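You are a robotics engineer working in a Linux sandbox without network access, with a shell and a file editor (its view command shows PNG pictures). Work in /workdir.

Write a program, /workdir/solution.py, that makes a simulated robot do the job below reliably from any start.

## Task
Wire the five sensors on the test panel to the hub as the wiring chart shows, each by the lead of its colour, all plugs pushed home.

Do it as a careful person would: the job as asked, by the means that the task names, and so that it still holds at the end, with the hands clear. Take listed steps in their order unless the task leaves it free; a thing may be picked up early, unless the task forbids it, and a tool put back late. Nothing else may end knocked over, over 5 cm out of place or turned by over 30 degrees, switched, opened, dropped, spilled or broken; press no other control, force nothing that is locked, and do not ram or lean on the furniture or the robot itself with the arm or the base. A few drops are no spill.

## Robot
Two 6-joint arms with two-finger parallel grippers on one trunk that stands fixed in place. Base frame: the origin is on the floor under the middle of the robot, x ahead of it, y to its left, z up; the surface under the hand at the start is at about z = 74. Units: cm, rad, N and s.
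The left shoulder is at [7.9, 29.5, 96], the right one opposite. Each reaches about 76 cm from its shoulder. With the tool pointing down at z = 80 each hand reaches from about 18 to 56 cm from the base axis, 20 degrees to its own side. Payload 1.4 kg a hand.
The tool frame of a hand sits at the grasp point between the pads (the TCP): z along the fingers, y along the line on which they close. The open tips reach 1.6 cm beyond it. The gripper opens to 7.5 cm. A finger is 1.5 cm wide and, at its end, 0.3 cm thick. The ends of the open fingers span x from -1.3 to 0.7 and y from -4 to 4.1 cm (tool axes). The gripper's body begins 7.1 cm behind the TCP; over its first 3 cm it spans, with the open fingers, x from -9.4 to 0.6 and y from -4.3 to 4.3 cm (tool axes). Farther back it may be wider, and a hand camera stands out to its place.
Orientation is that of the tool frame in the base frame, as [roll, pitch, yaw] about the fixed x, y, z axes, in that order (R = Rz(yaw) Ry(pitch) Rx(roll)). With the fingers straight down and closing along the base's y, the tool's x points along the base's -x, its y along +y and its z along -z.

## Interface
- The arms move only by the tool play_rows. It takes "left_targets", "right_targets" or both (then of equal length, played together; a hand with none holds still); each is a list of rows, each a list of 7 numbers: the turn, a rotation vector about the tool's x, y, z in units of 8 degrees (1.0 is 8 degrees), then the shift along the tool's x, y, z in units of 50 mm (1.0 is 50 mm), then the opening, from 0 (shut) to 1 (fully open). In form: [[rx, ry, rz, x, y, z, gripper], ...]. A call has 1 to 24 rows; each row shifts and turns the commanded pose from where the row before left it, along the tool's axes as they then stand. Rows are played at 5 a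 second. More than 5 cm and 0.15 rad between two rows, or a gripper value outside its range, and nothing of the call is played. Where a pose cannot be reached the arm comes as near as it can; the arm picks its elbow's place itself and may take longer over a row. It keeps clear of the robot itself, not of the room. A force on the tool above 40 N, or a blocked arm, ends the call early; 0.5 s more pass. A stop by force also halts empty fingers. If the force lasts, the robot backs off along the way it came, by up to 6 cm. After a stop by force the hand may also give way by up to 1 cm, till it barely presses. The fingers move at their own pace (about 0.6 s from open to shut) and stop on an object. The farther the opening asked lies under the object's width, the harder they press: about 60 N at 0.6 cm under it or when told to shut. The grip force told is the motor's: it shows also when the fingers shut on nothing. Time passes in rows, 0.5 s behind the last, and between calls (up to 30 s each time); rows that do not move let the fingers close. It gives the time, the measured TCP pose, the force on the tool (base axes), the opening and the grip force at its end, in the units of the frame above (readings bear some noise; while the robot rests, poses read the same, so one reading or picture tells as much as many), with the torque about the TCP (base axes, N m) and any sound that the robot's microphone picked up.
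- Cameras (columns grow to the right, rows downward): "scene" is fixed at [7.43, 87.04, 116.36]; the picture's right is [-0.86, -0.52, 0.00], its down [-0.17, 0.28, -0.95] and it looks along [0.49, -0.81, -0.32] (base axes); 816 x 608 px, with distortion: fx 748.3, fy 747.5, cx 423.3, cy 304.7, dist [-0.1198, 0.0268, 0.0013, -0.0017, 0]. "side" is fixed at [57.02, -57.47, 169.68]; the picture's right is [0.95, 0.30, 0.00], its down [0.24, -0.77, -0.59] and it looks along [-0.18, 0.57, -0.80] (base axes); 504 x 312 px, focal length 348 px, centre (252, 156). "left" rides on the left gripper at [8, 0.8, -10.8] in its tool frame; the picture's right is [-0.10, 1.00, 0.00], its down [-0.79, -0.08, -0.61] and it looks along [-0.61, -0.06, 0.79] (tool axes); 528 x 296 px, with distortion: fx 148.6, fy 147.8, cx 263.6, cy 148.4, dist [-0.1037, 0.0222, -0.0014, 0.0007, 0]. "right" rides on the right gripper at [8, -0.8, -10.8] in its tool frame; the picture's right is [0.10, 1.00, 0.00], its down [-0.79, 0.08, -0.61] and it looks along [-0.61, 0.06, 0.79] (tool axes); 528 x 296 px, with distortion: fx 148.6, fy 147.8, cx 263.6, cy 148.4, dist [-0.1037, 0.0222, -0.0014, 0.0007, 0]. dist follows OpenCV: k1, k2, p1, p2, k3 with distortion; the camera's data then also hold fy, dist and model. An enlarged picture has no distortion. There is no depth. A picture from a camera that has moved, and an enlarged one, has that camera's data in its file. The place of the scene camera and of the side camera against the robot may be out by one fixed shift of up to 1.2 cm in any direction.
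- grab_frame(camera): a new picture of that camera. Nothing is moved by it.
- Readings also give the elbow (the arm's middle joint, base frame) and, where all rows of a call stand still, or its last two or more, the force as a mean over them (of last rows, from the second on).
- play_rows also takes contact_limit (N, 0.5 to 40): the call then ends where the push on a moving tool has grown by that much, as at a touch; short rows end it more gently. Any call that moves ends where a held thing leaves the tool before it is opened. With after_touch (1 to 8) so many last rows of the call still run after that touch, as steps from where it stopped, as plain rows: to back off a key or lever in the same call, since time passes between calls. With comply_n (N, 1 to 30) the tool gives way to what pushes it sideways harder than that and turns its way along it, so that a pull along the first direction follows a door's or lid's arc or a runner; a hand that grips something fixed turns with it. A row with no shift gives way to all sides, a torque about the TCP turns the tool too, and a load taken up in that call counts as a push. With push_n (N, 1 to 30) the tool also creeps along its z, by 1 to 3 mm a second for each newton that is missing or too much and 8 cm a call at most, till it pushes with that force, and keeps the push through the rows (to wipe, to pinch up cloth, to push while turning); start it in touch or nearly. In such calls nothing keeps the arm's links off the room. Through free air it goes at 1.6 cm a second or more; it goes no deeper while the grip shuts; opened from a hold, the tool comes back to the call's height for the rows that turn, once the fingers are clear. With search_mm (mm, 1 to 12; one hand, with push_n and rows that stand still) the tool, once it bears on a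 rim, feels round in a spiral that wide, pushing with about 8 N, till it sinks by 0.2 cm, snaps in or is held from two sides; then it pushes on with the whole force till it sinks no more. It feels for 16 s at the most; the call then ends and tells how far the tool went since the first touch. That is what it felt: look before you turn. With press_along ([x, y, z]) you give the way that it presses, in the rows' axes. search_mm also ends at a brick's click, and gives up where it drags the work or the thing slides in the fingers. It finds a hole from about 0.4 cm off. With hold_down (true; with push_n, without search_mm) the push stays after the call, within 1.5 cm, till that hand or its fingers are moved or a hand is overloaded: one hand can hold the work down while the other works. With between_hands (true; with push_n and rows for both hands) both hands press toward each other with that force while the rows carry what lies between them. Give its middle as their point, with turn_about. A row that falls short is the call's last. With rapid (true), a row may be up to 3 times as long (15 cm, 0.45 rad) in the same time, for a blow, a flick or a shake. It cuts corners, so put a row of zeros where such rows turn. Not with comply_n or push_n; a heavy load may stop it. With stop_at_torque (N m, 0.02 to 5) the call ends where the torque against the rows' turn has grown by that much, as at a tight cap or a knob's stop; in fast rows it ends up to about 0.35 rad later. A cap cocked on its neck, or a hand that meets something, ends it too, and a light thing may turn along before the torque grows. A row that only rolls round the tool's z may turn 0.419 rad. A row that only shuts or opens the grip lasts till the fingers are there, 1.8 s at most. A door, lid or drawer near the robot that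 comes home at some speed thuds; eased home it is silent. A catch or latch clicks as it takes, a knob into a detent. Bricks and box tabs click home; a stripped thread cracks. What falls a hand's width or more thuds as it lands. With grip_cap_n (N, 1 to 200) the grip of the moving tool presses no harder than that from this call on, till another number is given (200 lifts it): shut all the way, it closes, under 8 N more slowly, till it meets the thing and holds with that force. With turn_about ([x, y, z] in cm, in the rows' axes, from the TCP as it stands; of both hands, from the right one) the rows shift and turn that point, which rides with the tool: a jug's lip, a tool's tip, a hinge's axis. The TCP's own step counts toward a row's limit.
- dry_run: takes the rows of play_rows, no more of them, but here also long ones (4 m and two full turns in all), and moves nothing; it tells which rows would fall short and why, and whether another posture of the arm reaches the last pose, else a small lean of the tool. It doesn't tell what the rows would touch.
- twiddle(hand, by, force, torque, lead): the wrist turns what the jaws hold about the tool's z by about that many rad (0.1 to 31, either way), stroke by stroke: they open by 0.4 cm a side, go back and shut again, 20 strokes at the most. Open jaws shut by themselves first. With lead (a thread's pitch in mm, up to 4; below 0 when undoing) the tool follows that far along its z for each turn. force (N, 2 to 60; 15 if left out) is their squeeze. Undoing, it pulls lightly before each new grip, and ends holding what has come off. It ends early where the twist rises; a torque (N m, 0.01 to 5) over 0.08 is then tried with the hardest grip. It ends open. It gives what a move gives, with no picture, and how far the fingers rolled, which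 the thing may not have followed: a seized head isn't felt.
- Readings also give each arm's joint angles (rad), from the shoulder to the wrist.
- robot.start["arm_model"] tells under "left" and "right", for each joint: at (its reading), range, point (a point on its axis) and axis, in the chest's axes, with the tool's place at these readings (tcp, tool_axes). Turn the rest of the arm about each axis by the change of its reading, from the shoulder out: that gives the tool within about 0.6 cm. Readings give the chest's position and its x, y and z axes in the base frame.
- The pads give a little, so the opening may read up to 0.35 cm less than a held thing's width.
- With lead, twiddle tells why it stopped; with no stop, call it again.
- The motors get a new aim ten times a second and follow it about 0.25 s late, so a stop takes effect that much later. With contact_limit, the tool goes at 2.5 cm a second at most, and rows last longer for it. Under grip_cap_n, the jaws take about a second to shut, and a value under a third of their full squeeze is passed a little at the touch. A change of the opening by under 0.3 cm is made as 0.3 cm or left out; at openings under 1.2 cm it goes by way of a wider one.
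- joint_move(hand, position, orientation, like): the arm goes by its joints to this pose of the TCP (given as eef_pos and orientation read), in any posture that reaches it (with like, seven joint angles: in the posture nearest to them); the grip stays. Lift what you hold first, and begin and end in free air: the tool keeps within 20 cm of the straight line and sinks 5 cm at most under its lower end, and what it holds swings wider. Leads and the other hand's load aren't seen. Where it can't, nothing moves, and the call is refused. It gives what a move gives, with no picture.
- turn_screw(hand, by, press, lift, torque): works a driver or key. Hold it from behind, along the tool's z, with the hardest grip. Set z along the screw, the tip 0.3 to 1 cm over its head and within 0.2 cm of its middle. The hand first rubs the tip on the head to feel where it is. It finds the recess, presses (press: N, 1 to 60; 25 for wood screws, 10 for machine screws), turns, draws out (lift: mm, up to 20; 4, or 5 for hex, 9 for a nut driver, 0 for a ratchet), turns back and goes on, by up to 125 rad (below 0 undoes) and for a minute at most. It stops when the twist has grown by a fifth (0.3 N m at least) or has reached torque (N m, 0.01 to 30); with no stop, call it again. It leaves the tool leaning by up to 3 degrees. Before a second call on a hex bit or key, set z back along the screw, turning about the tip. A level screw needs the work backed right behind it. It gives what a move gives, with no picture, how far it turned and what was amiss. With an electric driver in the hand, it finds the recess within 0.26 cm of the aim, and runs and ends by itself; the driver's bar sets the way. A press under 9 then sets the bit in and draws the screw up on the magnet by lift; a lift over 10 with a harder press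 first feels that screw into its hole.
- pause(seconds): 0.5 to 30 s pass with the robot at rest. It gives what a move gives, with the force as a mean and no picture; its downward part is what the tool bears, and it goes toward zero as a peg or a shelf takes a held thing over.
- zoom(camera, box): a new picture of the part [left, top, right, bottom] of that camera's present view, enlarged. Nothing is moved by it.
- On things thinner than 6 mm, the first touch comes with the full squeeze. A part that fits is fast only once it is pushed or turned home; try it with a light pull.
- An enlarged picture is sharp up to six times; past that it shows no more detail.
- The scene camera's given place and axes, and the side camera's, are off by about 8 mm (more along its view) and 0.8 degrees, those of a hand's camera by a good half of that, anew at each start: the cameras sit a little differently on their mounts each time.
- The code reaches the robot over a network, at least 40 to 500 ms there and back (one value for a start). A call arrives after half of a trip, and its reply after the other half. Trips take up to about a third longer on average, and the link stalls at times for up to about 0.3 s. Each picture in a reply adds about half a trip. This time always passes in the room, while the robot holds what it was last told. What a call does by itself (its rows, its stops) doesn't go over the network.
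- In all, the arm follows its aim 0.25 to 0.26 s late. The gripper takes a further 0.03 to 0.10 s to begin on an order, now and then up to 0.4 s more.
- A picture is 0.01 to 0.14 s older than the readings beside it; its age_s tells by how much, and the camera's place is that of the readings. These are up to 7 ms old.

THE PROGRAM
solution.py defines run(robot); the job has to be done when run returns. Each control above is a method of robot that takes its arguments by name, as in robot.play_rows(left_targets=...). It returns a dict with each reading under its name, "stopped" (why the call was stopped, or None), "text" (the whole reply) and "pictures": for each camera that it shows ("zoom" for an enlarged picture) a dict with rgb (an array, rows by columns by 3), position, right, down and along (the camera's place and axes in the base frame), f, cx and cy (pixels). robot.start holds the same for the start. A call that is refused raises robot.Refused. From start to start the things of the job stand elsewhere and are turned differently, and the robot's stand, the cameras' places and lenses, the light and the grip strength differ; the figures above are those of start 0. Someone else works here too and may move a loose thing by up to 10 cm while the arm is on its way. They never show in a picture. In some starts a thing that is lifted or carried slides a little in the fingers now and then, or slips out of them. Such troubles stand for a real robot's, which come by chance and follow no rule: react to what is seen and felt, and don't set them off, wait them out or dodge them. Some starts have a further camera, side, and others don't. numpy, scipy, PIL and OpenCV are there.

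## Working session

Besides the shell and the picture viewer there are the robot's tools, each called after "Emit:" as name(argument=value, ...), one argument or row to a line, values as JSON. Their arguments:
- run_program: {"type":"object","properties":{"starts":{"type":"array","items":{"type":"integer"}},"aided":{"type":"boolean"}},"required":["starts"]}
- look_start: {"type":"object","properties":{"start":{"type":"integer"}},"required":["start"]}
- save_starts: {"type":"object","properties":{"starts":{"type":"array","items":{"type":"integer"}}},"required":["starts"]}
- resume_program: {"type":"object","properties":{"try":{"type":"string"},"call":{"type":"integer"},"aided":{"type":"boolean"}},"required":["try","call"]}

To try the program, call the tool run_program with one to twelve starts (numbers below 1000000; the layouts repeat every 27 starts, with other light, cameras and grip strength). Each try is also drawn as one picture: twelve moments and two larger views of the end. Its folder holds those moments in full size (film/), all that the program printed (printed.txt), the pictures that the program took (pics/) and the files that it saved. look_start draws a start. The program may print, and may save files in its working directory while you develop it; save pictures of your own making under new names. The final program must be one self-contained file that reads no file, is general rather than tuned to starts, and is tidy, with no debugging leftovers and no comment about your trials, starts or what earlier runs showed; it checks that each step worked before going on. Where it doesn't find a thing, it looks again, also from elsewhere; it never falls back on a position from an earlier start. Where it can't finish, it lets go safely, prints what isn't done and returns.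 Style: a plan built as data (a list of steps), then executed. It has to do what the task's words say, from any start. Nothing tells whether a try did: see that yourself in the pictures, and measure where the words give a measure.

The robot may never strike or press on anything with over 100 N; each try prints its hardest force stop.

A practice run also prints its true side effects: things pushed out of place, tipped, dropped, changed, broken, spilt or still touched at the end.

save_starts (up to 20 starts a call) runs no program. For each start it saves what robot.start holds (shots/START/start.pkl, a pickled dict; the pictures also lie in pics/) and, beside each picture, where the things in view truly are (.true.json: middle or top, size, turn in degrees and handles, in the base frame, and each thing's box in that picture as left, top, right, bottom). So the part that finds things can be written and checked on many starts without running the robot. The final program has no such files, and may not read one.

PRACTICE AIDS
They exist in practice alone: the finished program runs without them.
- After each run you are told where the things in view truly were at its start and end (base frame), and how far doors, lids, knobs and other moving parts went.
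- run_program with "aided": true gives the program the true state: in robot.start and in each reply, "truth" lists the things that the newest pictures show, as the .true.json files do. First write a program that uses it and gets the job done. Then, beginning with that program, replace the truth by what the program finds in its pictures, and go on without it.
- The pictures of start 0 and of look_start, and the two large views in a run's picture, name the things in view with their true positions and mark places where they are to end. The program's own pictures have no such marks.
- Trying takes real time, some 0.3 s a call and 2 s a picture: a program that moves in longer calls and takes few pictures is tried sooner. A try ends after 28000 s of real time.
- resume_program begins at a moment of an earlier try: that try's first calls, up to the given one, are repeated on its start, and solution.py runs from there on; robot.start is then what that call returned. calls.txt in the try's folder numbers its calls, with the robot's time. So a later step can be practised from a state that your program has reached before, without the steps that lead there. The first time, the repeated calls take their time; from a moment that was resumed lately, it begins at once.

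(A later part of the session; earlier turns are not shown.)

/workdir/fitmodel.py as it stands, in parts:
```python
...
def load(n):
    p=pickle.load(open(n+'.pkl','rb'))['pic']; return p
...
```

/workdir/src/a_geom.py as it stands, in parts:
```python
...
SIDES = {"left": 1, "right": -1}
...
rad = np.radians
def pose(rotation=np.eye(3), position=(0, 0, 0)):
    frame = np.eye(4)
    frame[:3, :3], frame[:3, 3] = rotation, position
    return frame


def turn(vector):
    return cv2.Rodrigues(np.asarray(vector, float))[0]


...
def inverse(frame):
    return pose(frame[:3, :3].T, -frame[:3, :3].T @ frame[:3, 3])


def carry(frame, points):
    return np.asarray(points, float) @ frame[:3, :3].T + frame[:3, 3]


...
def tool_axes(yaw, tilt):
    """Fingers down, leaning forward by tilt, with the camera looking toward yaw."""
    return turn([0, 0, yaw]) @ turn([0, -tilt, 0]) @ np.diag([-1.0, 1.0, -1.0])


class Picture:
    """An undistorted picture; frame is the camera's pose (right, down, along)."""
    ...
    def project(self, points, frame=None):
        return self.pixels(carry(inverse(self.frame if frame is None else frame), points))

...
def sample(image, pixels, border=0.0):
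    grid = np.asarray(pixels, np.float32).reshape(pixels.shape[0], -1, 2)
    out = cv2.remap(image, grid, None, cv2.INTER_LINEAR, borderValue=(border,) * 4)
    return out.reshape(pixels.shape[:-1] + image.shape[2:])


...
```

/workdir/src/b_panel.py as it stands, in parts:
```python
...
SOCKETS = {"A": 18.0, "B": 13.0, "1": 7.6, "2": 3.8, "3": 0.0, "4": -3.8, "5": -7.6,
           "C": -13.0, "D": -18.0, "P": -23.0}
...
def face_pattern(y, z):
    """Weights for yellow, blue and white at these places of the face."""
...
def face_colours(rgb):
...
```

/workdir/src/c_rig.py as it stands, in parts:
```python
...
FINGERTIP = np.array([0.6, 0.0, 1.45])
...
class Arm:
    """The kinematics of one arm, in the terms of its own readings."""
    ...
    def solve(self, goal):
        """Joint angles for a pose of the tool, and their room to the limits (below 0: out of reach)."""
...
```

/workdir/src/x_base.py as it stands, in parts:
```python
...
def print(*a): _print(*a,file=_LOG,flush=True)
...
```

View /workdir/tmp/a.png

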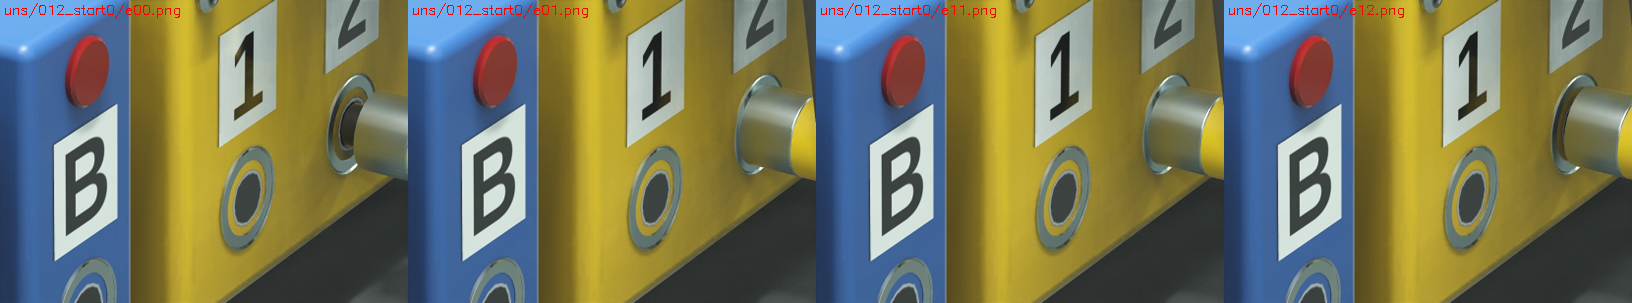

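```bash
cd /workdir; cat > t_lay.py <<'E'
import pickle,sys,json,glob
exec(''.join(open(f'src/{n}.py').read() for n in ['a_geom','b_panel','c_rig']))
np.set_printoptions(precision=1,suppress=True,linewidth=170)
def undist(p):
    p=dict(p)
    if 'dist' in p:
        K=np.array([[p['f'],0,p['cx']],[0,p['fy'],p['cy']],[0,0,1]]); K2=K.copy(); K2[1,1]=p['f']
        p['rgb']=cv2.undistort(p['rgb'],K,np.array(p['dist']),None,K2)
    return Picture(p)
TILT=rad(38)
def at(point,yaw,tilt=TILT):
    R=tool_axes(yaw,tilt); return pose(R,np.array(point)-R@FINGERTIP+[0,0,-0.62])
res={}
for s in range(27):
    st=pickle.load(open(f'shots/{s}/start.pkl','rb')); p=undist(st['pictures']['scene']); fc=face_colours(p.rgb)
    y,z=np.meshgrid(np.arange(-27,27,.5),np.arange(-4,8,.5)); W=face_pattern(y,z); pts=np.dstack([0*y,y,z])
    def sc(v): return (sample(fc,p.project(carry(pose(turn([0,0,v[2]]),[v[0],v[1],78]),pts)))*W).sum()
    best=max((sc((x,yy,a)),x,yy,a) for x in np.arange(44,60,1) for yy in np.arange(-16,16,1) for a in (-.1,0,.1))
    from scipy.optimize import minimize
    v=minimize(lambda v:-sc(v),best[1:],method='Nelder-Mead',options=dict(initial_simplex=np.array(best[1:])+np.r_[np.zeros((1,3)),np.diag([.5,.5,.04])])).x
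    P=pose(turn([0,0,v[2]]),[v[0],v[1],78]); arms={h:Arm(st,h) for h in SIDES}
    ok={h:''.join(n for n,y in SOCKETS.items() if arms[h].solve(at(carry(P,[-2.2,y,0]),v[2]))[1]>0.02) for h in SIDES}
    th={}
    for f in glob.glob(f'shots/{s}/pics/*.true.json'):
        for t in json.load(open(f))['things']:
            if 'plug' in t['name']: th.setdefault(t['name'][0],set()).add(tuple(t['centre']))
    print(s,v[:2],round(np.degrees(v[2])),ok,' '.join(f"{k}{carry(inverse(P),list(th[k]))[:,:2].mean(0).round().astype(int)}" for k in 'gpybo'))
    res[s]=v
pickle.dump(res,open('tmp/lay.pkl','wb'))
E
python3 t_lay.py
```

```text
0 [49.1  7.1] 0 {'left': 'AB12345CD', 'right': '12345CDP'} g[15 30] p[-10  11] y[-10  -5] b[ -9 -16] o[ -2 -36]
1 [50.7  0.3] 0 {'left': 'AB12345C', 'right': 'B12345CDP'} g[-6 24] p[-5  5] y[-4 -6] b[-12 -15] o[  1 -36]
2 [49.1  2.1] 0 {'left': 'AB12345C', 'right': '12345CDP'} g[-2 30] p[-8 13] y[-4 -1] b[-12 -12] o[  1 -35]
3 [58.   4.4] -2 {'left': 'AB12345', 'right': '345CDP'} g[-7 34] p[-7  9] y[-14   2] b[ -7 -16] o[  0 -29]
4 [52.7 -8.1] 2 {'left': 'AB123', 'right': 'AB12345CDP'} g[-3 25] p[-2 11] y[-6 -2] b[ -5 -13] o[ -9 -25]
5 [51.7  1.2] 1 {'left': 'AB12345C', 'right': '12345CDP'} g[-6 20] p[0 1] y[-8 -5] b[ -7 -15] o[ -1 -33]
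6 [ 50.8 -10.8] -1 {'left': 'AB123', 'right': 'AB12345CDP'} g[-5 31] p[-8 17] y[-9  1] b[ -4 -16] o[ -2 -30]
7 [53.6 -5.8] -1 {'left': 'AB1234', 'right': 'B12345CDP'} g[-8 23] p[-4 11] y[-2 -7] b[ -1 -21] o[  0 -34]
8 [50.2 -2.1] 1 {'left': 'AB12345', 'right': 'B12345CDP'} g[-3 26] p[-7  9] y[-4 -2] b[ -8 -13] o[ -2 -33]
9 [50.1 -4. ] 1 {'left': 'AB12345', 'right': 'AB12345CDP'} g[10 27] p[-5 11] y[-5 -7] b[ -7 -20] o[ -8 -35]
10 [52.  -1.8] 1 {'left': 'AB12345', 'right': 'B12345CDP'} g[-9 32] p[-7 11] y[-13  -4] b[-13 -15] o[-13 -37]
11 [50.  -4.6] 1 {'left': 'AB12345', 'right': 'AB12345CDP'} g[-11  27] p[-9  8] y[-10  -5] b[ -7 -21] o[ -1 -36]
12 [51.1  5.3] 0 {'left': 'AB12345CD', 'right': '12345CDP'} g[-10  21] p[-9 11] y[-8 -7] b[ -8 -20] o[ -9 -33]
13 [50.5 -3.6] 2 {'left': 'AB12345', 'right': 'AB12345CDP'} g[-9 20] p[-9  7] y[-6 -7] b[ -9 -20] o[ -1 -39]
14 [50.2  2. ] 0 {'left': 'AB12345C', 'right': '12345CDP'} g[-7 21] p[-11  11] y[-9  0] b[ -8 -18] o[-10 -30]
15 [55.5  5.8] 0 {'left': 'AB12345C', 'right': '2345CDP'} g[-2 32] p[-12   9] y[-4  1] b[ -6 -14] o[-11 -30]
16 [ 55.  -11.9] 0 {'left': 'AB12', 'right': 'AB12345CDP'} g[-8 27] p[-6 14] y[-8 -3] b[-12 -15] o[  7 -36]
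17 [53.1  8.6] 0 {'left': 'AB12345CD', 'right': '345CDP'} g[-8 21] p[-11   6] y[-5 -3] b[ -4 -13] o[ -3 -28]
18 [55.   7.4] 6 {'left': 'AB12345C', 'right': '2345CDP'} g[-10  21] p[-4  2] y[-6 -8] b[ -6 -23] o[-11 -34]
19 [56.  -8.3] -2 {'left': 'AB123', 'right': 'B12345CDP'} g[-11  27] p[-16  14] y[-11   3] b[-12  -9] o[-10 -28]
20 [58.2  4.2] 1 {'left': 'AB12345', 'right': '345CDP'} g[-14  17] p[-8  2] y[-11  -8] b[-11 -25] o[-11 -36]
21 [46.6  2.8] 0 {'left': 'AB12345CD', 'right': 'B12345CDP'} g[-4 29] p[-5 11] y[-6 -3] b[ -4 -19] o[  1 -37]
22 [ 48.4 -13.3] 0 {'left': 'AB123', 'right': 'AB12345CDP'} g[16 32] p[-3 15] y[-4 -1] b[ -5 -11] o[ -7 -23]
23 [49.5 -5.9] 0 {'left': 'AB12345', 'right': 'AB12345CDP'} g[-5 22] p[-14   6] y[-6 -5] b[ -4 -16] o[-10 -33]
24 [49.  -4.9] 0 {'left': 'AB12345', 'right': 'AB12345CDP'} g[ 3 27] p[-9  8] y[-9 -4] b[ -5 -20] o[  5 -40]
25 [49.7 -2.2] 0 {'left': 'AB12345', 'right': 'B12345CDP'} g[15 19] p[-10   9] y[-7 -5] b[-10 -16] o[ -1 -35]
26 [55.1 -6.8] 0 {'left': 'AB123', 'right': 'B12345CDP'} g[ 6 32] p[-4 11] y[-12  -3] b[-10 -12] o[ -6 -33]
```

```bash
cd /workdir; ls; ls src runs; wc -l src/*; cat src/a_geom.py src/b_panel.py
```

```text
fitmodel.py
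mont.py
pics
plotlay.py
runs
shots
solution.py
src
start0
t_cal.py
t_k.py
t_lay.py
t_panel.py
t_tips.py
tmp
runs:
003_start0
004_start0
005_start0
005_start1
005_start16
005_start26
006_start1
006_start16
007_start0
007_start14
007_start3
008_start0
009_start0
010_start0
011_start0
012_start0

src:
a_geom.py
b_panel.py
c_rig.py
x_base.py
x_dev.py
x_exp1.py
x_exp2.py
x_exp3.py
  109 src/a_geom.py
  124 src/b_panel.py
  258 src/c_rig.py
   59 src/x_base.py
   48 src/x_dev.py
   25 src/x_exp1.py
    9 src/x_exp2.py
   17 src/x_exp3.py
  649 total
import cv2
import numpy as np
from scipy import ndimage
from scipy.optimize import least_squares
from scipy.spatial.transform import Rotation

SIDES = {"left": 1, "right": -1}
UP = np.array([0.0, 0.0, 1.0])
rad = np.radians


def pose(rotation=np.eye(3), position=(0, 0, 0)):
    frame = np.eye(4)
    frame[:3, :3], frame[:3, 3] = rotation, position
    return frame


def turn(vector):
    return cv2.Rodrigues(np.asarray(vector, float))[0]


def rotvec(matrix):
    return Rotation.from_matrix(matrix[:3, :3]).as_rotvec()


def twist(six):
    return pose(turn(six[:3]), six[3:6])


def inverse(frame):
    return pose(frame[:3, :3].T, -frame[:3, :3].T @ frame[:3, 3])


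def carry(frame, points):
    return np.asarray(points, float) @ frame[:3, :3].T + frame[:3, 3]


def shifted(frame, offset):
    return pose(frame[:3, :3], frame[:3, 3] + offset)


def unit(vector):
    vector = np.asarray(vector, float)
    return vector / (np.linalg.norm(vector, axis=-1, keepdims=True) + 1e-12)


def heading(yaw):
    return np.array([np.cos(yaw), np.sin(yaw), 0.0])


def wrap(angle):
    return (angle + np.pi) % (2 * np.pi) - np.pi


def tool_axes(yaw, tilt):
    """Fingers down, leaning forward by tilt, with the camera looking toward yaw."""
    return turn([0, 0, yaw]) @ turn([0, -tilt, 0]) @ np.diag([-1.0, 1.0, -1.0])


class Picture:
    """An undistorted picture; frame is the camera's pose (right, down, along)."""

    def __init__(self, data):
        self.rgb = np.asarray(data["rgb"], np.float32)
        self.f = float(data["f"])
        self.centre = np.array([data["cx"], data["cy"]], float)
        axes = np.array([data["right"], data["down"], data["along"]], float).T
        self.frame = pose(Rotation.from_matrix(axes).as_matrix(), data["position"])

    def pixels(self, local):
        return local[..., :2] / np.maximum(local[..., 2:], 0.5) * self.f + self.centre

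    def project(self, points, frame=None):
        return self.pixels(carry(inverse(self.frame if frame is None else frame), points))

    def rays(self, pixels):
        flat = (np.asarray(pixels, float) - self.centre) / self.f
        return np.concatenate([flat, np.ones_like(flat[..., :1])], -1)

    def inside(self, pixels, margin=1):
        height, width = self.rgb.shape[:2]
        return ((pixels >= margin) & (pixels <= [width - 1 - margin, height - 1 - margin])).all(-1)


def sample(image, pixels, border=0.0):
    grid = np.asarray(pixels, np.float32).reshape(pixels.shape[0], -1, 2)
    out = cv2.remap(image, grid, None, cv2.INTER_LINEAR, borderValue=(border,) * 4)
    return out.reshape(pixels.shape[:-1] + image.shape[2:])


def ramp(value, low, high):
    return np.clip((value - low) / (high - low), 0, 1)


def balanced(rgb):
    """The picture without its colour cast, scaled so that its greys are about 1."""
    few = rgb[::3, ::3].reshape(-1, 3)
    top = few.max(1)
    grey = few[(top - few.min(1) < 0.27 * top) & (top > 65) & (top < 245)]
    return rgb / (np.median(grey, 0) if len(grey) > 100 else np.full(3, 128, np.float32))


def peaks(slope):
    """Place (to a fraction of a sample) and height of each row's maximum."""
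    at = np.clip(slope.argmax(1), 1, slope.shape[1] - 2)
    before, top, after = (slope[np.arange(len(slope)), at + k] for k in (-1, 0, 1))
    fraction = 0.5 * (before - after) / np.minimum(before - 2 * top + after, -1e-6)
    return at + np.clip(fraction, -1, 1), np.where((top >= before) & (top >= after), top, 0)


# The panel's frame: origin in the middle hub port, x into the face, y to the left, z up.
SOCKETS = {"A": 18.0, "B": 13.0, "1": 7.6, "2": 3.8, "3": 0.0, "4": -3.8, "5": -7.6,
           "C": -13.0, "D": -18.0, "P": -23.0}
SOCKET_HEIGHT = 4.0
LABEL = (2.0, 2.1, 2.41)
BORE = 0.445


def face_outline():
    """Points and outward normals on the edges of the labels and the bores."""
    points, normals, is_bore = [], [], []
    width, height, lift = LABEL
    for y in SOCKETS.values():
        for t in np.linspace(-0.38, 0.38, 5):
            for s in (-1, 1):
                points += [[0, y + s * width / 2, lift + t * height], [0, y + t * width, lift + s * height / 2]]
                normals += [[0, s, 0], [0, 0, s]]
                is_bore += [False, False]
        for a in np.linspace(0, 2 * np.pi, 12, endpoint=False):
            points.append([0, y + BORE * np.cos(a), BORE * np.sin(a)])
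            normals.append([0, np.cos(a), np.sin(a)])
            is_bore.append(True)
    return np.array(points), np.array(normals, float), np.array(is_bore)


FACE_POINTS, FACE_NORMALS, FACE_BORE = face_outline()


def face_pattern(y, z):
    """Weights for yellow, blue and white at these places of the face."""
    label = np.zeros(y.shape, bool)
    socket, sensor = label.copy(), label.copy()
    for name, at in SOCKETS.items():
        label |= (abs(y - at) < LABEL[0] / 2) & (abs(z - LABEL[2]) < LABEL[1] / 2)
        socket |= np.hypot(y - at, z) < 0.95
        if name in "ABCD":
            sensor |= (abs(y - at) < 1.5) & (abs(z - 1.75) < 3.5)
    hub = (abs(y) < 9.65) & (abs(z - 1.7) < 3.45)
    near = (y > -26) & (y < 22) & (abs(z - 1.7) < 5.5)
    plain = ~(label | socket)
    yellow = np.where(hub, np.where(plain, 1.0, -2.0), -1.0 * near)
    blue = np.where(sensor, np.where(plain, 1.5, -1.5), np.where(hub, -1.5, -0.3 * near))
    white = np.where(label, 1.5, -0.5 * (hub | sensor))
    return np.dstack([yellow, blue, white]).astype(np.float32)


def face_colours(rgb):
    red, green, blue = np.moveaxis(cv2.GaussianBlur(balanced(rgb), (0, 0), 0.7), -1, 0)
    top = np.maximum(np.maximum(red, green), blue) + 0.1
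    low = np.minimum(np.minimum(red, green), blue)
    return np.dstack([ramp((np.minimum(red, green) - blue) / top, 0.15, 0.35) * (red < 1.55 * green),
                      ramp((blue - red) / top, 0.22, 0.4) * ramp((blue - green) / top, 0.1, 0.22) * (green > red),
                      ramp(low, 0.6, 0.9) * ramp(low / top, 0.5, 0.65)]).astype(np.float32)


def match_face(picture, guess, wide):
    """The panel's pose in the camera's frame, roughly, by its pattern of colours."""
    cell = 0.3
    span_y, span_z = (48, 24) if wide else (34, 13)
    y, z = np.meshgrid(np.arange(-span_y, span_y, cell), np.arange(-span_z, span_z, cell))
    seen = sample(face_colours(picture.rgb), picture.pixels(carry(guess, np.dstack([0 * y, y, z]))))
    u, v = np.meshgrid(np.arange(-27, 27, cell), np.arange(-8, 9, cell))

    def place(u, v, roll, scale, slant):
        depth = scale * (1 - slant * u)
        return (np.cos(roll) * u + np.sin(roll) * v) / depth, (np.cos(roll) * v - np.sin(roll) * u) / depth

    def score(shape):
        fit = cv2.matchTemplate(seen, face_pattern(*place(u, v, *shape)), cv2.TM_CCORR) / shape[1]
        _, top, _, at = cv2.minMaxLoc(fit)
        return top, shape, at

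    rolls, scales = (np.arange(-9, 10, 3), np.arange(0.76, 1.3, 0.06)) if wide else ((-3, 0, 3), (0.95, 1, 1.05))
    best = max(score((rad(r), s, 0.0)) for r in rolls for s in scales)
    for step in (1, 0.5):
        for change in np.diag([rad(1.5), 0.03, 0.003])[::-1] * step:
            for sign in (-1, 1):
                while (other := score(tuple(best[1] + sign * change)))[0] > best[0]:
                    best = other
    _, shape, (column, row) = best
    u, v = (a.ravel() for a in np.meshgrid([-14, -5, 5, 14], [-1.0, 4.0]))
    model = np.c_[0 * u, np.transpose(place(u, v, *shape))]
    found = np.c_[0 * u, u + 27 - span_y + column * cell, v + 8 - span_z + row * cell]
    target = picture.pixels(carry(guess, found))
    pixel = np.linalg.norm(guess[:3, 3]) / picture.f

    def misfit(six):
        return np.r_[(picture.pixels(carry(guess @ twist(six), model)) - target).ravel() * pixel, six[:3] * 2]

    return guess @ twist(least_squares(misfit, np.zeros(6)).x)


def fit_face(picture, guess, reaches=(0.7, 0.5, 0.3, 0.2, 0.15)):
    """Refine the panel's pose on its edges: the pose, its covariance and how many edges agree."""
    smooth = cv2.GaussianBlur(balanced(picture.rgb), (0, 0), 0.7)
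    white, bright = smooth.min(2), smooth.max(2)
    kinds = np.c_[FACE_BORE, ~FACE_BORE & (FACE_NORMALS[:, 1] != 0), ~FACE_BORE & (FACE_NORMALS[:, 1] == 0)]
    for reach in reaches:
        steps = np.linspace(-reach, reach, 21)
        lines = picture.pixels(carry(guess, FACE_POINTS[:, None] + FACE_NORMALS[:, None] * steps[:, None]))
        profile = np.where(FACE_BORE[:, None], sample(bright, lines), -sample(white, lines))
        at, slope = peaks(np.gradient(profile, axis=1) / (steps[1] - steps[0]))
        usable = (slope > 0.8) & picture.inside(lines).all(1)
        if usable.sum() < 25:
            return guess, np.eye(6), 0
        points, normals = FACE_POINTS[usable], FACE_NORMALS[usable]
        edge = picture.pixels(carry(guess, points + normals * (steps[0] + at[usable] * (steps[1] - steps[0]))[:, None]))
        along = picture.pixels(carry(guess, points + np.cross(normals, [0.01, 0, 0]))) - lines[usable, 10]
        across = unit(along[:, ::-1] * [1, -1])
        across *= np.sign(((lines[usable, -1] - lines[usable, 0]) * across).sum(1))[:, None]

        def misfit(x):
            """x holds the change of pose, and how far blur has moved each kind of edge."""
            gaps = ((picture.pixels(carry(guess @ twist(x), points)) - edge) * across).sum(1) + kinds[usable] @ x[6:]
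            return np.r_[gaps, x[:8] * [10, 10, 10, 0.2, 0.2, 0.2, 2, 2], 10 * (x[8] - x[7])]

        pixel = np.median(np.linalg.norm(lines[usable, -1] - lines[usable, 0], axis=1)) / (2 * reach)
        fit = least_squares(misfit, np.zeros(9), loss="cauchy", f_scale=max(0.4, 0.25 * reach * pixel), x_scale="jac")
        guess = guess @ twist(fit.x)
    agree = abs(fit.fun) < 0.6
    spread = np.linalg.inv(fit.jac[agree].T @ fit.jac[agree] + 1e-3 * np.eye(9))[:6, :6]
    return guess, 0.5 ** 2 * spread, int(agree[:-9].sum())
```

```bash
cd /workdir; cat src/c_rig.py src/x_dev.py
```

```text
JOINTS = [0, 1, 3, 4, 5, 6]
FULL_OPENING = 7.5
FINGERTIP = np.array([0.6, 0.0, 1.45])


class Failed(Exception):
    """A step did not work; the text says what was seen or felt."""


def read_pose(reply, side):
    return pose(Rotation.from_euler("xyz", reply[side + "_orientation"]).as_matrix(), reply[side + "_eef_pos"])


class Arm:
    """The kinematics of one arm, in the terms of its own readings."""

    def __init__(self, start, side):
        model = start["arm_model"][side]
        chest = pose(np.array(start["chest axes"]).T, start["chest position"])
        self.axes = unit(np.array(model["axis"])[JOINTS]) @ chest[:3, :3].T
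        self.points = carry(chest, np.array(model["point"])[JOINTS])
        self.zero = np.array(model["at"])[JOINTS]
        self.limits = np.array(model["range"])[JOINTS]
        self.tool = chest @ pose(Rotation.from_matrix(np.array(model["tool_axes"]).T).as_matrix(), model["tcp"])
        self.mount = inverse(read_pose(start, side)) @ Picture(start["pictures"][side]).frame
        self.camera = self.mount.copy()

    def chain(self, angles):
        """The tool's pose, and each joint's axis and a point on it."""
        frame, axes, points = np.eye(4), [], []
        for axis, point, angle in zip(self.axes, self.points, angles - self.zero):
            axes.append(frame[:3, :3] @ axis)
            points.append(carry(frame, point))
            spin = turn(axis * angle)
            frame = frame @ pose(spin, point - spin @ point)
        return frame @ self.tool, np.array(axes), np.array(points)

    def solve(self, goal):
        """Joint angles for a pose of the tool, and their room to the limits (below 0: out of reach)."""
        wrist = carry(goal @ inverse(self.tool), self.points[5]) - self.points[0]
        angles = np.array([np.arctan2(wrist[1], wrist[0]) * self.axes[0, 2], 0.8, 1.7, 0.2, np.pi / 2, 0.0])
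        bearing = wrap(np.arctan2(goal[1, 2] - goal[1, 0], goal[0, 2] - goal[0, 0]) - np.arctan2(wrist[1], wrist[0]))
        angles[5] = bearing * self.axes[5, 2]
        for _ in range(25):
            frame, axes, points = self.chain(angles)
            gap = np.r_[20 * cv2.Rodrigues(goal[:3, :3] @ frame[:3, :3].T)[0].ravel(), goal[:3, 3] - frame[:3, 3]]
            if np.linalg.norm(gap) < 0.02:
                break
            jacobian = np.c_[20 * axes, np.cross(axes, frame[:3, 3] - points)].T
            step = jacobian.T @ np.linalg.solve(jacobian @ jacobian.T + np.eye(6), gap)
            angles = angles + step / max(1, abs(step).max() / 0.4)
        else:
            return angles, -1.0
        return angles, min((angles - self.limits[:, 0]).min(), (self.limits[:, 1] - angles).min(), angles[2] - 0.45)

    def error(self, angles, values):
        """What the joints' offsets and their sag under the arm's weight do to the tool's pose."""
        _, axes, points = self.chain(angles)
        levers = [np.cross(points[4] - points[j], -UP) @ axes[j] / 40 for j in (1, 2, 3)]
        frame = np.eye(4)
        for axis, point, angle in zip(axes, points, values[:6] + np.r_[0, values[6:9] * levers, 0, 0]):
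            spin = turn(axis * angle)
            frame = frame @ pose(spin, point - spin @ point)
        return frame


class Calibration:
    """A Kalman filter for the panel's place and for how far each hand truly is from its reading.

    For each arm it holds the joints' offsets (6), their sag (3), the camera's mount (6) and a
    slack (6) that is forgotten as the arm moves on.
    """

    SLACK = np.r_[[0.005] * 3, [0.1] * 3]
    ARM = np.r_[0.015, 0.015, 0.015, 0.03, 0.03, 0.06, [0.012] * 3, [0.008] * 3, [0.15] * 3, SLACK]
    FIRST = {"left": 4, "right": 25}

    def __init__(self, arms, table):
        self.arms = arms
        self.mean = np.r_[52.0, 0.0, table + SOCKET_HEIGHT, 0.0, np.zeros(42)]
        self.spread = np.diag(np.r_[30, 30, 1.0, 0.5, self.ARM, self.ARM] ** 2)

    def panel(self, state=None):
        state = self.mean if state is None else state
        return pose(turn([0, 0, state[3]]), state[:3])

    def ends(self, side, angles, state=None):
        """The true pose of the hand is before @ reading @ after."""
        values = (self.mean if state is None else state)[self.FIRST[side]:][:21]
        return self.arms[side].error(angles, values), twist(values[9:15] + values[15:21])

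    def hand(self, side, reading, angles, state=None):
        before, after = self.ends(side, angles, state)
        return before @ reading @ after

    def moved(self, side, distance):
        keep = np.ones(len(self.mean))
        slack = np.arange(15, 21) + self.FIRST[side]
        keep[slack] = np.exp(-distance / 25)
        self.mean *= keep
        self.spread *= np.outer(keep, keep)
        self.spread[slack, slack] += self.SLACK ** 2 * (1 - keep[slack] ** 2)

    def update(self, misfit, noise, gate):
        """Take in a measurement, given as its misfit for any state, unless it is too unlikely."""
        state = self.mean.copy()
        for _ in range(3):
            gap = misfit(state)
            slope = np.array([misfit(state + step) - gap for step in 1e-5 * np.eye(len(state))]).T / 1e-5
            surprise = gap + slope @ (self.mean - state)
            doubt = slope @ self.spread @ slope.T + noise
            gain = self.spread @ slope.T @ np.linalg.inv(doubt)
            state = self.mean - gain @ surprise
        if surprise @ np.linalg.solve(doubt, surprise) > gate:
            return False
        self.mean, self.spread = state, self.spread - gain @ doubt @ gain.T
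        return True


class Rig:
    """Moves the hands and takes pictures, all in true (calibrated) poses."""

    def __init__(self, robot):
        self.robot, self.reply = robot, robot.start
        self.arms = {side: Arm(robot.start, side) for side in SIDES}
        self.calibration = Calibration(self.arms, 74.0)
        self.opening = {side: FULL_OPENING for side in SIDES}

    @property
    def panel(self):
        return self.calibration.panel()

    @property
    def table(self):
        return self.calibration.mean[2] - SOCKET_HEIGHT

    def angles(self, side):
        return np.array(self.reply[side + "_joint angles"])[JOINTS]

    def hand(self, side):
        return self.calibration.hand(side, read_pose(self.reply, side), self.angles(side))

    def gap(self, side):
        return self.reply[side + "_opening"]

    def force(self, side):
        return np.array(self.reply.get(side + "_mean force", self.reply[side + "_contact_force"]))

    def reaches(self, side, goal, room=0.06):
        return self.arms[side].solve(goal)[1] > room

    def play(self, side, rows, **options):
        """Play rows (turn in rad, shift in cm); returns why the call was stopped, if it was."""
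        grip = float(np.clip(self.opening[side] / FULL_OPENING, 0, 1))
        rows = [[*map(float, np.r_[np.degrees(row[:3]) / 8, np.array(row[3:]) / 5]), grip] for row in rows]
        for first in range(0, len(rows), 24):
            before = read_pose(self.reply, side)
            self.reply = self.robot.play_rows(**{side + "_targets": rows[first:first + 24]}, **options)
            change = inverse(before) @ read_pose(self.reply, side)
            self.calibration.moved(side, 0.5 + np.linalg.norm(change[:3, 3]) + 40 * np.linalg.norm(rotvec(change)))
            if self.reply["stopped"]:
                break
        return self.reply["stopped"]

    def move(self, side, *goals, opening=None, step=3.0, rest=1, **options):
        """Go in straight lines through these true poses."""
        if opening is not None:
            self.opening[side] = opening
        here, rows = read_pose(self.reply, side), []
        for goal in goals:
            before, after = self.calibration.ends(side, self.arms[side].solve(goal)[0])
            there = inverse(before) @ goal @ inverse(after)
            spin, way = rotvec(inverse(here) @ there), there[:3, 3] - here[:3, 3]
            count = int(max(1, np.ceil(np.linalg.norm(way) / step), np.ceil(np.linalg.norm(spin) / 0.13)))
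            rows += [np.r_[spin, way @ here[:3, :3] @ turn(spin * k / count)] / count for k in range(count)]
            here = there
        return self.play(side, rows + [np.zeros(6)] * rest, **options)

    def grip(self, side, opening, rows=2):
        self.opening[side] = opening
        self.play(side, [np.zeros(6)] * rows)
        return self.gap(side)

    def shoot(self, side, box):
        """An enlarged picture from a hand's camera, with the camera's true pose."""
        reply = self.robot.zoom(camera=side, box=[int(round(edge)) for edge in box])
        picture = Picture(reply["pictures"]["zoom"])
        picture.side, picture.angles = side, self.angles(side)
        picture.reading = picture.frame @ inverse(self.arms[side].mount)
        picture.frame = self.camera(picture)
        return picture

    def camera(self, picture, state=None):
        hand = self.calibration.hand(picture.side, picture.reading, picture.angles, state)
        return hand @ self.arms[picture.side].camera

    def look(self, side, point, zoom):
        """A picture about a point in the room, enlarged by zoom."""
        lens = self.robot.start["pictures"][side]
        size = np.array(lens["rgb"].shape[1::-1])
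        local = carry(inverse(self.hand(side) @ self.arms[side].camera), point)
        flat = local[:2] / max(local[2], 1.0)
        flat *= 1 + lens.get("dist", [0])[0] * min(flat @ flat, 1.5)
        half = size / zoom / 2
        middle = np.clip(flat * lens["f"] + [lens["cx"], lens["cy"]], half, size - half)
        return self.shoot(side, np.r_[middle - half, middle + half])

    def sight_panel(self, picture, wide=False):
        """Improve the calibration by a picture of the panel; tells whether it was recognised."""
        expected = inverse(picture.frame) @ self.panel
        for search in ([True] if wide else [None, False]):
            guess = expected if search is None else match_face(picture, expected, search)
            seen, noise, support = fit_face(picture, guess)

            def misfit(state):
                gap = inverse(seen) @ inverse(self.camera(picture, state)) @ self.calibration.panel(state)
                return np.r_[rotvec(gap), gap[:3, 3]]

            floor = np.diag(np.r_[[0.001] * 3, [0.015] * 3] ** 2)
            if support >= 70 and self.calibration.update(misfit, noise + floor, 45):
                picture.frame = self.camera(picture)
                return True
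        return False

    def find_fingertips(self, side):
        """Measure where the fingertips are as the hand's camera sees them, against the bare table."""
        arm, views = self.arms[side], []
        for opening in (FULL_OPENING, 4.6, 1.8):
            gap = self.grip(side, opening, rows=3)
            picture = self.look(side, carry(self.hand(side), FINGERTIP), 4)
            views.append((picture, cv2.GaussianBlur(picture.rgb.max(2), (0, 0), 1), gap))
        bare = np.max([grey for _, grey, _ in views], 0)
        tips = []
        for picture, grey, gap in views:
            parts = ndimage.label(ndimage.binary_opening(grey < 0.72 * bare, iterations=2))[0]
            rows, columns = np.nonzero(parts)
            scale = picture.f / np.linalg.norm(FINGERTIP - arm.mount[:3, 3])
            for sign in (-1, 1):
                point = FINGERTIP + [0, sign * (gap / 2 + 0.15), 0]
                u, v = picture.project(point, arm.mount)
                near = (abs(columns - u) < 1.2 * scale) & (abs(rows - v) < 1.4 * scale)
                if near.any():
                    finger = parts[rows, columns] == np.bincount(parts[rows, columns][near]).argmax()
                    top = rows[finger].min()
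                    tips.append((picture, point, [columns[finger & (rows <= top + 0.12 * scale)].mean(), top]))

        def misfit(shift):
            return np.ravel([picture.project(point, shifted(arm.mount, shift)) - at for picture, point, at in tips])

        if len(tips) < 5:
            return False
        fit = least_squares(misfit, least_squares(misfit, np.zeros(3), loss="soft_l1").x, loss="cauchy")
        if (abs(fit.fun).reshape(-1, 2).max(1) < 2.5).sum() < 5:
            return False
        arm.camera = shifted(arm.mount, fit.x)
        return True


import pickle, time
np.set_printoptions(precision=2, suppress=True, linewidth=170)
_LOG = open('out.txt', 'w')
_T0 = time.time()
def log(*a):
    print(*a, file=_LOG, flush=True)
class Spy:
    def __init__(s, robot):
        s.r = robot; s.start = robot.start; s.Refused = robot.Refused; s.n = 0; s.truth = robot.start.get('truth'); s.t = 0
    def __getattr__(s, name):
        def f(**k):
            r = getattr(s.r, name)(**k); s.n += 1
            if r.get('truth'): s.truth = r['truth']
            if 'time_s' in r:
                s.t = r['time_s']
                h = 'left' if 'left_targets' in k or k.get('hand') == 'left' else 'right'
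                opts = {a: (np.round(b, 2).tolist()) for a, b in k.items() if not a.endswith('targets') and a != 'hand'}
                known = ('time_s', 'left_', 'right_', 'chest', 'left joints', 'right joints')
                extra = [l for l in r['text'].split('\n') if not l.startswith(known)]
                log(f"  [{s.n} t={s.t} {name} {h[0]} n={len(k.get(h + '_targets', []))} {opts or ''}] {r[h + '_eef_pos']} F={r.get(h + '_mean force', r[h + '_contact_force'])} gap={r[h + '_opening']} {r['stopped'] or ''} {extra or ''}")
            return r
        return f
def snap(rig, name, P, half=10, cams=('scene',)):
    for cam in cams:
        c = rig.robot.start['pictures'][cam]
        d = np.array(P) - c['position']; z = d @ c['along']
        u = c['cx'] + c['f'] * (d @ c['right']) / z; v = c['cy'] + c['f'] * (d @ c['down']) / z
        w = half * c['f'] / z; H, W = c['rgb'].shape[:2]
        r = rig.robot.zoom(camera=cam, box=[int(b) for b in (max(0, u - w), max(0, v - w * H / W), min(W, u + w), min(H, v + w * H / W))])
        cv2.imwrite(f'{name}_{cam}.png', r['pictures']['zoom']['rgb'][..., ::-1])
def keep(picture, name, **more):
    d = dict(picture.__dict__); d['rgb'] = d['rgb'].astype(np.uint8); d.update(more)
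    pickle.dump(d, open(name + '.pkl', 'wb')); cv2.imwrite(name + '.png', d['rgb'][..., ::-1])
def true_plugs(rig, colour):
    return [t for t in rig.robot.truth if t['name'] == colour + ' plug']
def calibrate(rig):
    for side, s in SIDES.items():
        rig.move(side, pose(tool_axes(0, rad(-10)), [34, 34 * s, 90]))
        log('tips', rig.find_fingertips(side), (rig.arms[side].camera - rig.arms[side].mount)[:3, 3])
    for side, s in SIDES.items():
        for k, (p, yaw, tilt) in enumerate([([36, 10 * s, 92], -20 * s, 45), ([39, 0, 85], 0, 45), ([41, 20 * s, 84], -35 * s, 38), ([40, 12 * s, 84], 10 * s, 38)]):
            p = np.array(p, float)
            if k: p[:2] += rig.panel[:2, 3] - [52, 0]
            rig.move(side, pose(tool_axes(rad(yaw), rad(tilt)), p), opening=1.5)
            pic = rig.look(side, rig.panel[:3, 3], 2)
            log('sight', rig.sight_panel(pic, wide=k == 0), rig.calibration.mean[:4], np.degrees(rig.calibration.mean[rig.calibration.FIRST[side]:][:6]))
        rig.move(side, pose(tool_axes(0, 0), [28, 40 * s, 96]))
```

```bash
cd /workdir; cat src/x_exp1.py src/x_exp3.py; cat mont.py
```

```text
TILT=rad(38)
def at(point,yaw,tilt=TILT):
    R=tool_axes(yaw,tilt); return pose(R,np.array(point)-R@FINGERTIP+[0,0,-0.62]+heading(yaw)*-0.1)
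def run(robot):
    rig=Rig(Spy(robot)); calibrate(rig); h='left'
    for c0,yaw,sock in (([40.3,4.8,74.75],-32,'2'),):
        yaw=rad(yaw); c=np.array(c0)-heading(yaw)*0.95; c[2]=rig.table+.75
        rig.move(h,at(c+[0,0,8],yaw),opening=3.5)
        rig.move(h,at(c+[0,0,3],yaw)); keep(rig.look(h,c,4),'g0')
        rig.move(h,at(c+[0,0,-1],yaw),step=.4,contact_limit=5); log('tip z',carry(rig.hand(h),FINGERTIP),rig.table)
        keep(rig.look(h,c,4),'g1'); snap(rig,'g1',c,7)
        rig.grip(h,0,3); snap(rig,'g2',c,7); keep(rig.look(h,c,4),'g2')
        rig.move(h,at(c+[0,0,4],yaw)); snap(rig,'g3',c+[0,0,4],14); keep(rig.look(h,c+[0,0,4],4),'g3')
        S=carry(rig.panel,[0,SOCKETS[sock],0]); py=rig.calibration.mean[3]
        for k in range(2):
            S=carry(rig.panel,[0,SOCKETS[sock],0])
            rig.move(h,at(S-heading(py)*4.7,py)); p=rig.look(h,S,2.5); log(rig.sight_panel(p)); keep(p,f'i{k}'); log(true_plugs(rig,'yellow'),S)
        snap(rig,'i1',S,7,('scene','side'))
        S=carry(rig.panel,[0,SOCKETS[sock],0])
        rig.move(h,at(S-heading(py)*3.5,py)); snap(rig,'i2',S,7); log(true_plugs(rig,'yellow'))
        ax=list(map(float,rig.hand(h)[:3,:3].T@heading(py)))
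        rig.play(h,[np.zeros(6)]*8,push_n=20,search_mm=5,press_along=ax); snap(rig,'i3',S,7); log(true_plugs(rig,'yellow'))
        keep(rig.look(h,S,4),'i3')
        rig.play(h,[np.zeros(6)]*8,push_n=30,press_along=ax); snap(rig,'i4',S,7); log(true_plugs(rig,'yellow'))
        rig.grip(h,2.4); rig.move(h,shifted(rig.hand(h),[-1,0,4]),shifted(rig.hand(h),[-5,0,14])); snap(rig,'i5',S-[6,0,0],16,('scene','side')); log(true_plugs(rig,'yellow'))
def run(robot):
    r=Spy(robot); st=pickle.load(open('/workdir/shots/0/start.pkl','rb')); arm=Arm(st,'left')
    a=robot.start; C=read_pose(a,'left'); K=np.array([80,80,80,10,10,10.])
    T0=C.copy(); k0=0
    for Fs in ([5,10,14,18,18,18,12,6,0,0],[6,12,18,24,24,24,24,24,18,12,6,0,0],[4,8,12,12,12,12],[14,14,14],[16,16,16],[18,18,18],[20,20,20],[0]*3,[-2,-4,-4,-4],[-6,-6,-6],[-8]*3,[-10]*3,[-12]*3):
        T=read_pose(a,'left'); goal=shifted(T0,[T[0,3]-T0[0,3],0,0])
        q=arm.solve(goal)[0]; _,ax,pt=arm.chain(q); P=carry(goal,FINGERTIP)+[1,0,.6]; rows=[]
        for F in Fs:
            N=arm.chain(q+np.cross(ax,P-pt)@[F,0,0]/100/K)[0]
            spin=rotvec(inverse(C)@N); way=N[:3,3]-C[:3,3]; n=int(np.ceil(max(1,np.linalg.norm(spin)/.14,np.linalg.norm(way)/4.8)))
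            rows+=[[*map(float,np.r_[np.degrees(spin)/8,way@C[:3,:3]@turn(spin*k/n)/5]/n),0] for k in range(n)]
            C=N
        a=r.play_rows(left_targets=rows); log('    ',Fs,a['left_contact_force'],a['left_orientation'],[(t['centre'],t['yaw'],t['tilt']) for t in r.truth if t['name']=='yellow plug' and t['centre'][2]>76])
        if k0==0: log(a.keys())
        if a['stopped']:
            a=r.pause(seconds=0.5); C=read_pose(a,'left')
        z=r.zoom(camera='scene',box=[400,355,460,400]); cv2.imwrite(f'e{k0:02d}.png',z['pictures']['zoom']['rgb'][...,::-1]); k0+=1
import sys, cv2, numpy as np
def mont(files, out, cols, scale=1.0, labels=None):
    ims=[cv2.imread(f) if isinstance(f,str) else f for f in files]
    ims=[cv2.resize(i,None,fx=scale,fy=scale,interpolation=cv2.INTER_AREA if scale<1 else cv2.INTER_CUBIC) for i in ims]
    h=max(i.shape[0] for i in ims); w=max(i.shape[1] for i in ims)
    rows=(len(ims)+cols-1)//cols
    M=np.zeros((rows*h,cols*w,3),np.uint8)
    for k,i in enumerate(ims):
        r,c=divmod(k,cols); M[r*h:r*h+i.shape[0],c*w:c*w+i.shape[1]]=i
        lab=labels[k] if labels else (files[k][-22:] if isinstance(files[k],str) else str(k))
        cv2.putText(M,str(lab),(c*w+3,r*h+14),cv2.FONT_HERSHEY_SIMPLEX,0.45,(0,0,255),1)
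    cv2.imwrite(out,M)
if __name__=='__main__':
    mont(sys.argv[4:],sys.argv[1],int(sys.argv[2]),float(sys.argv[3]))
```

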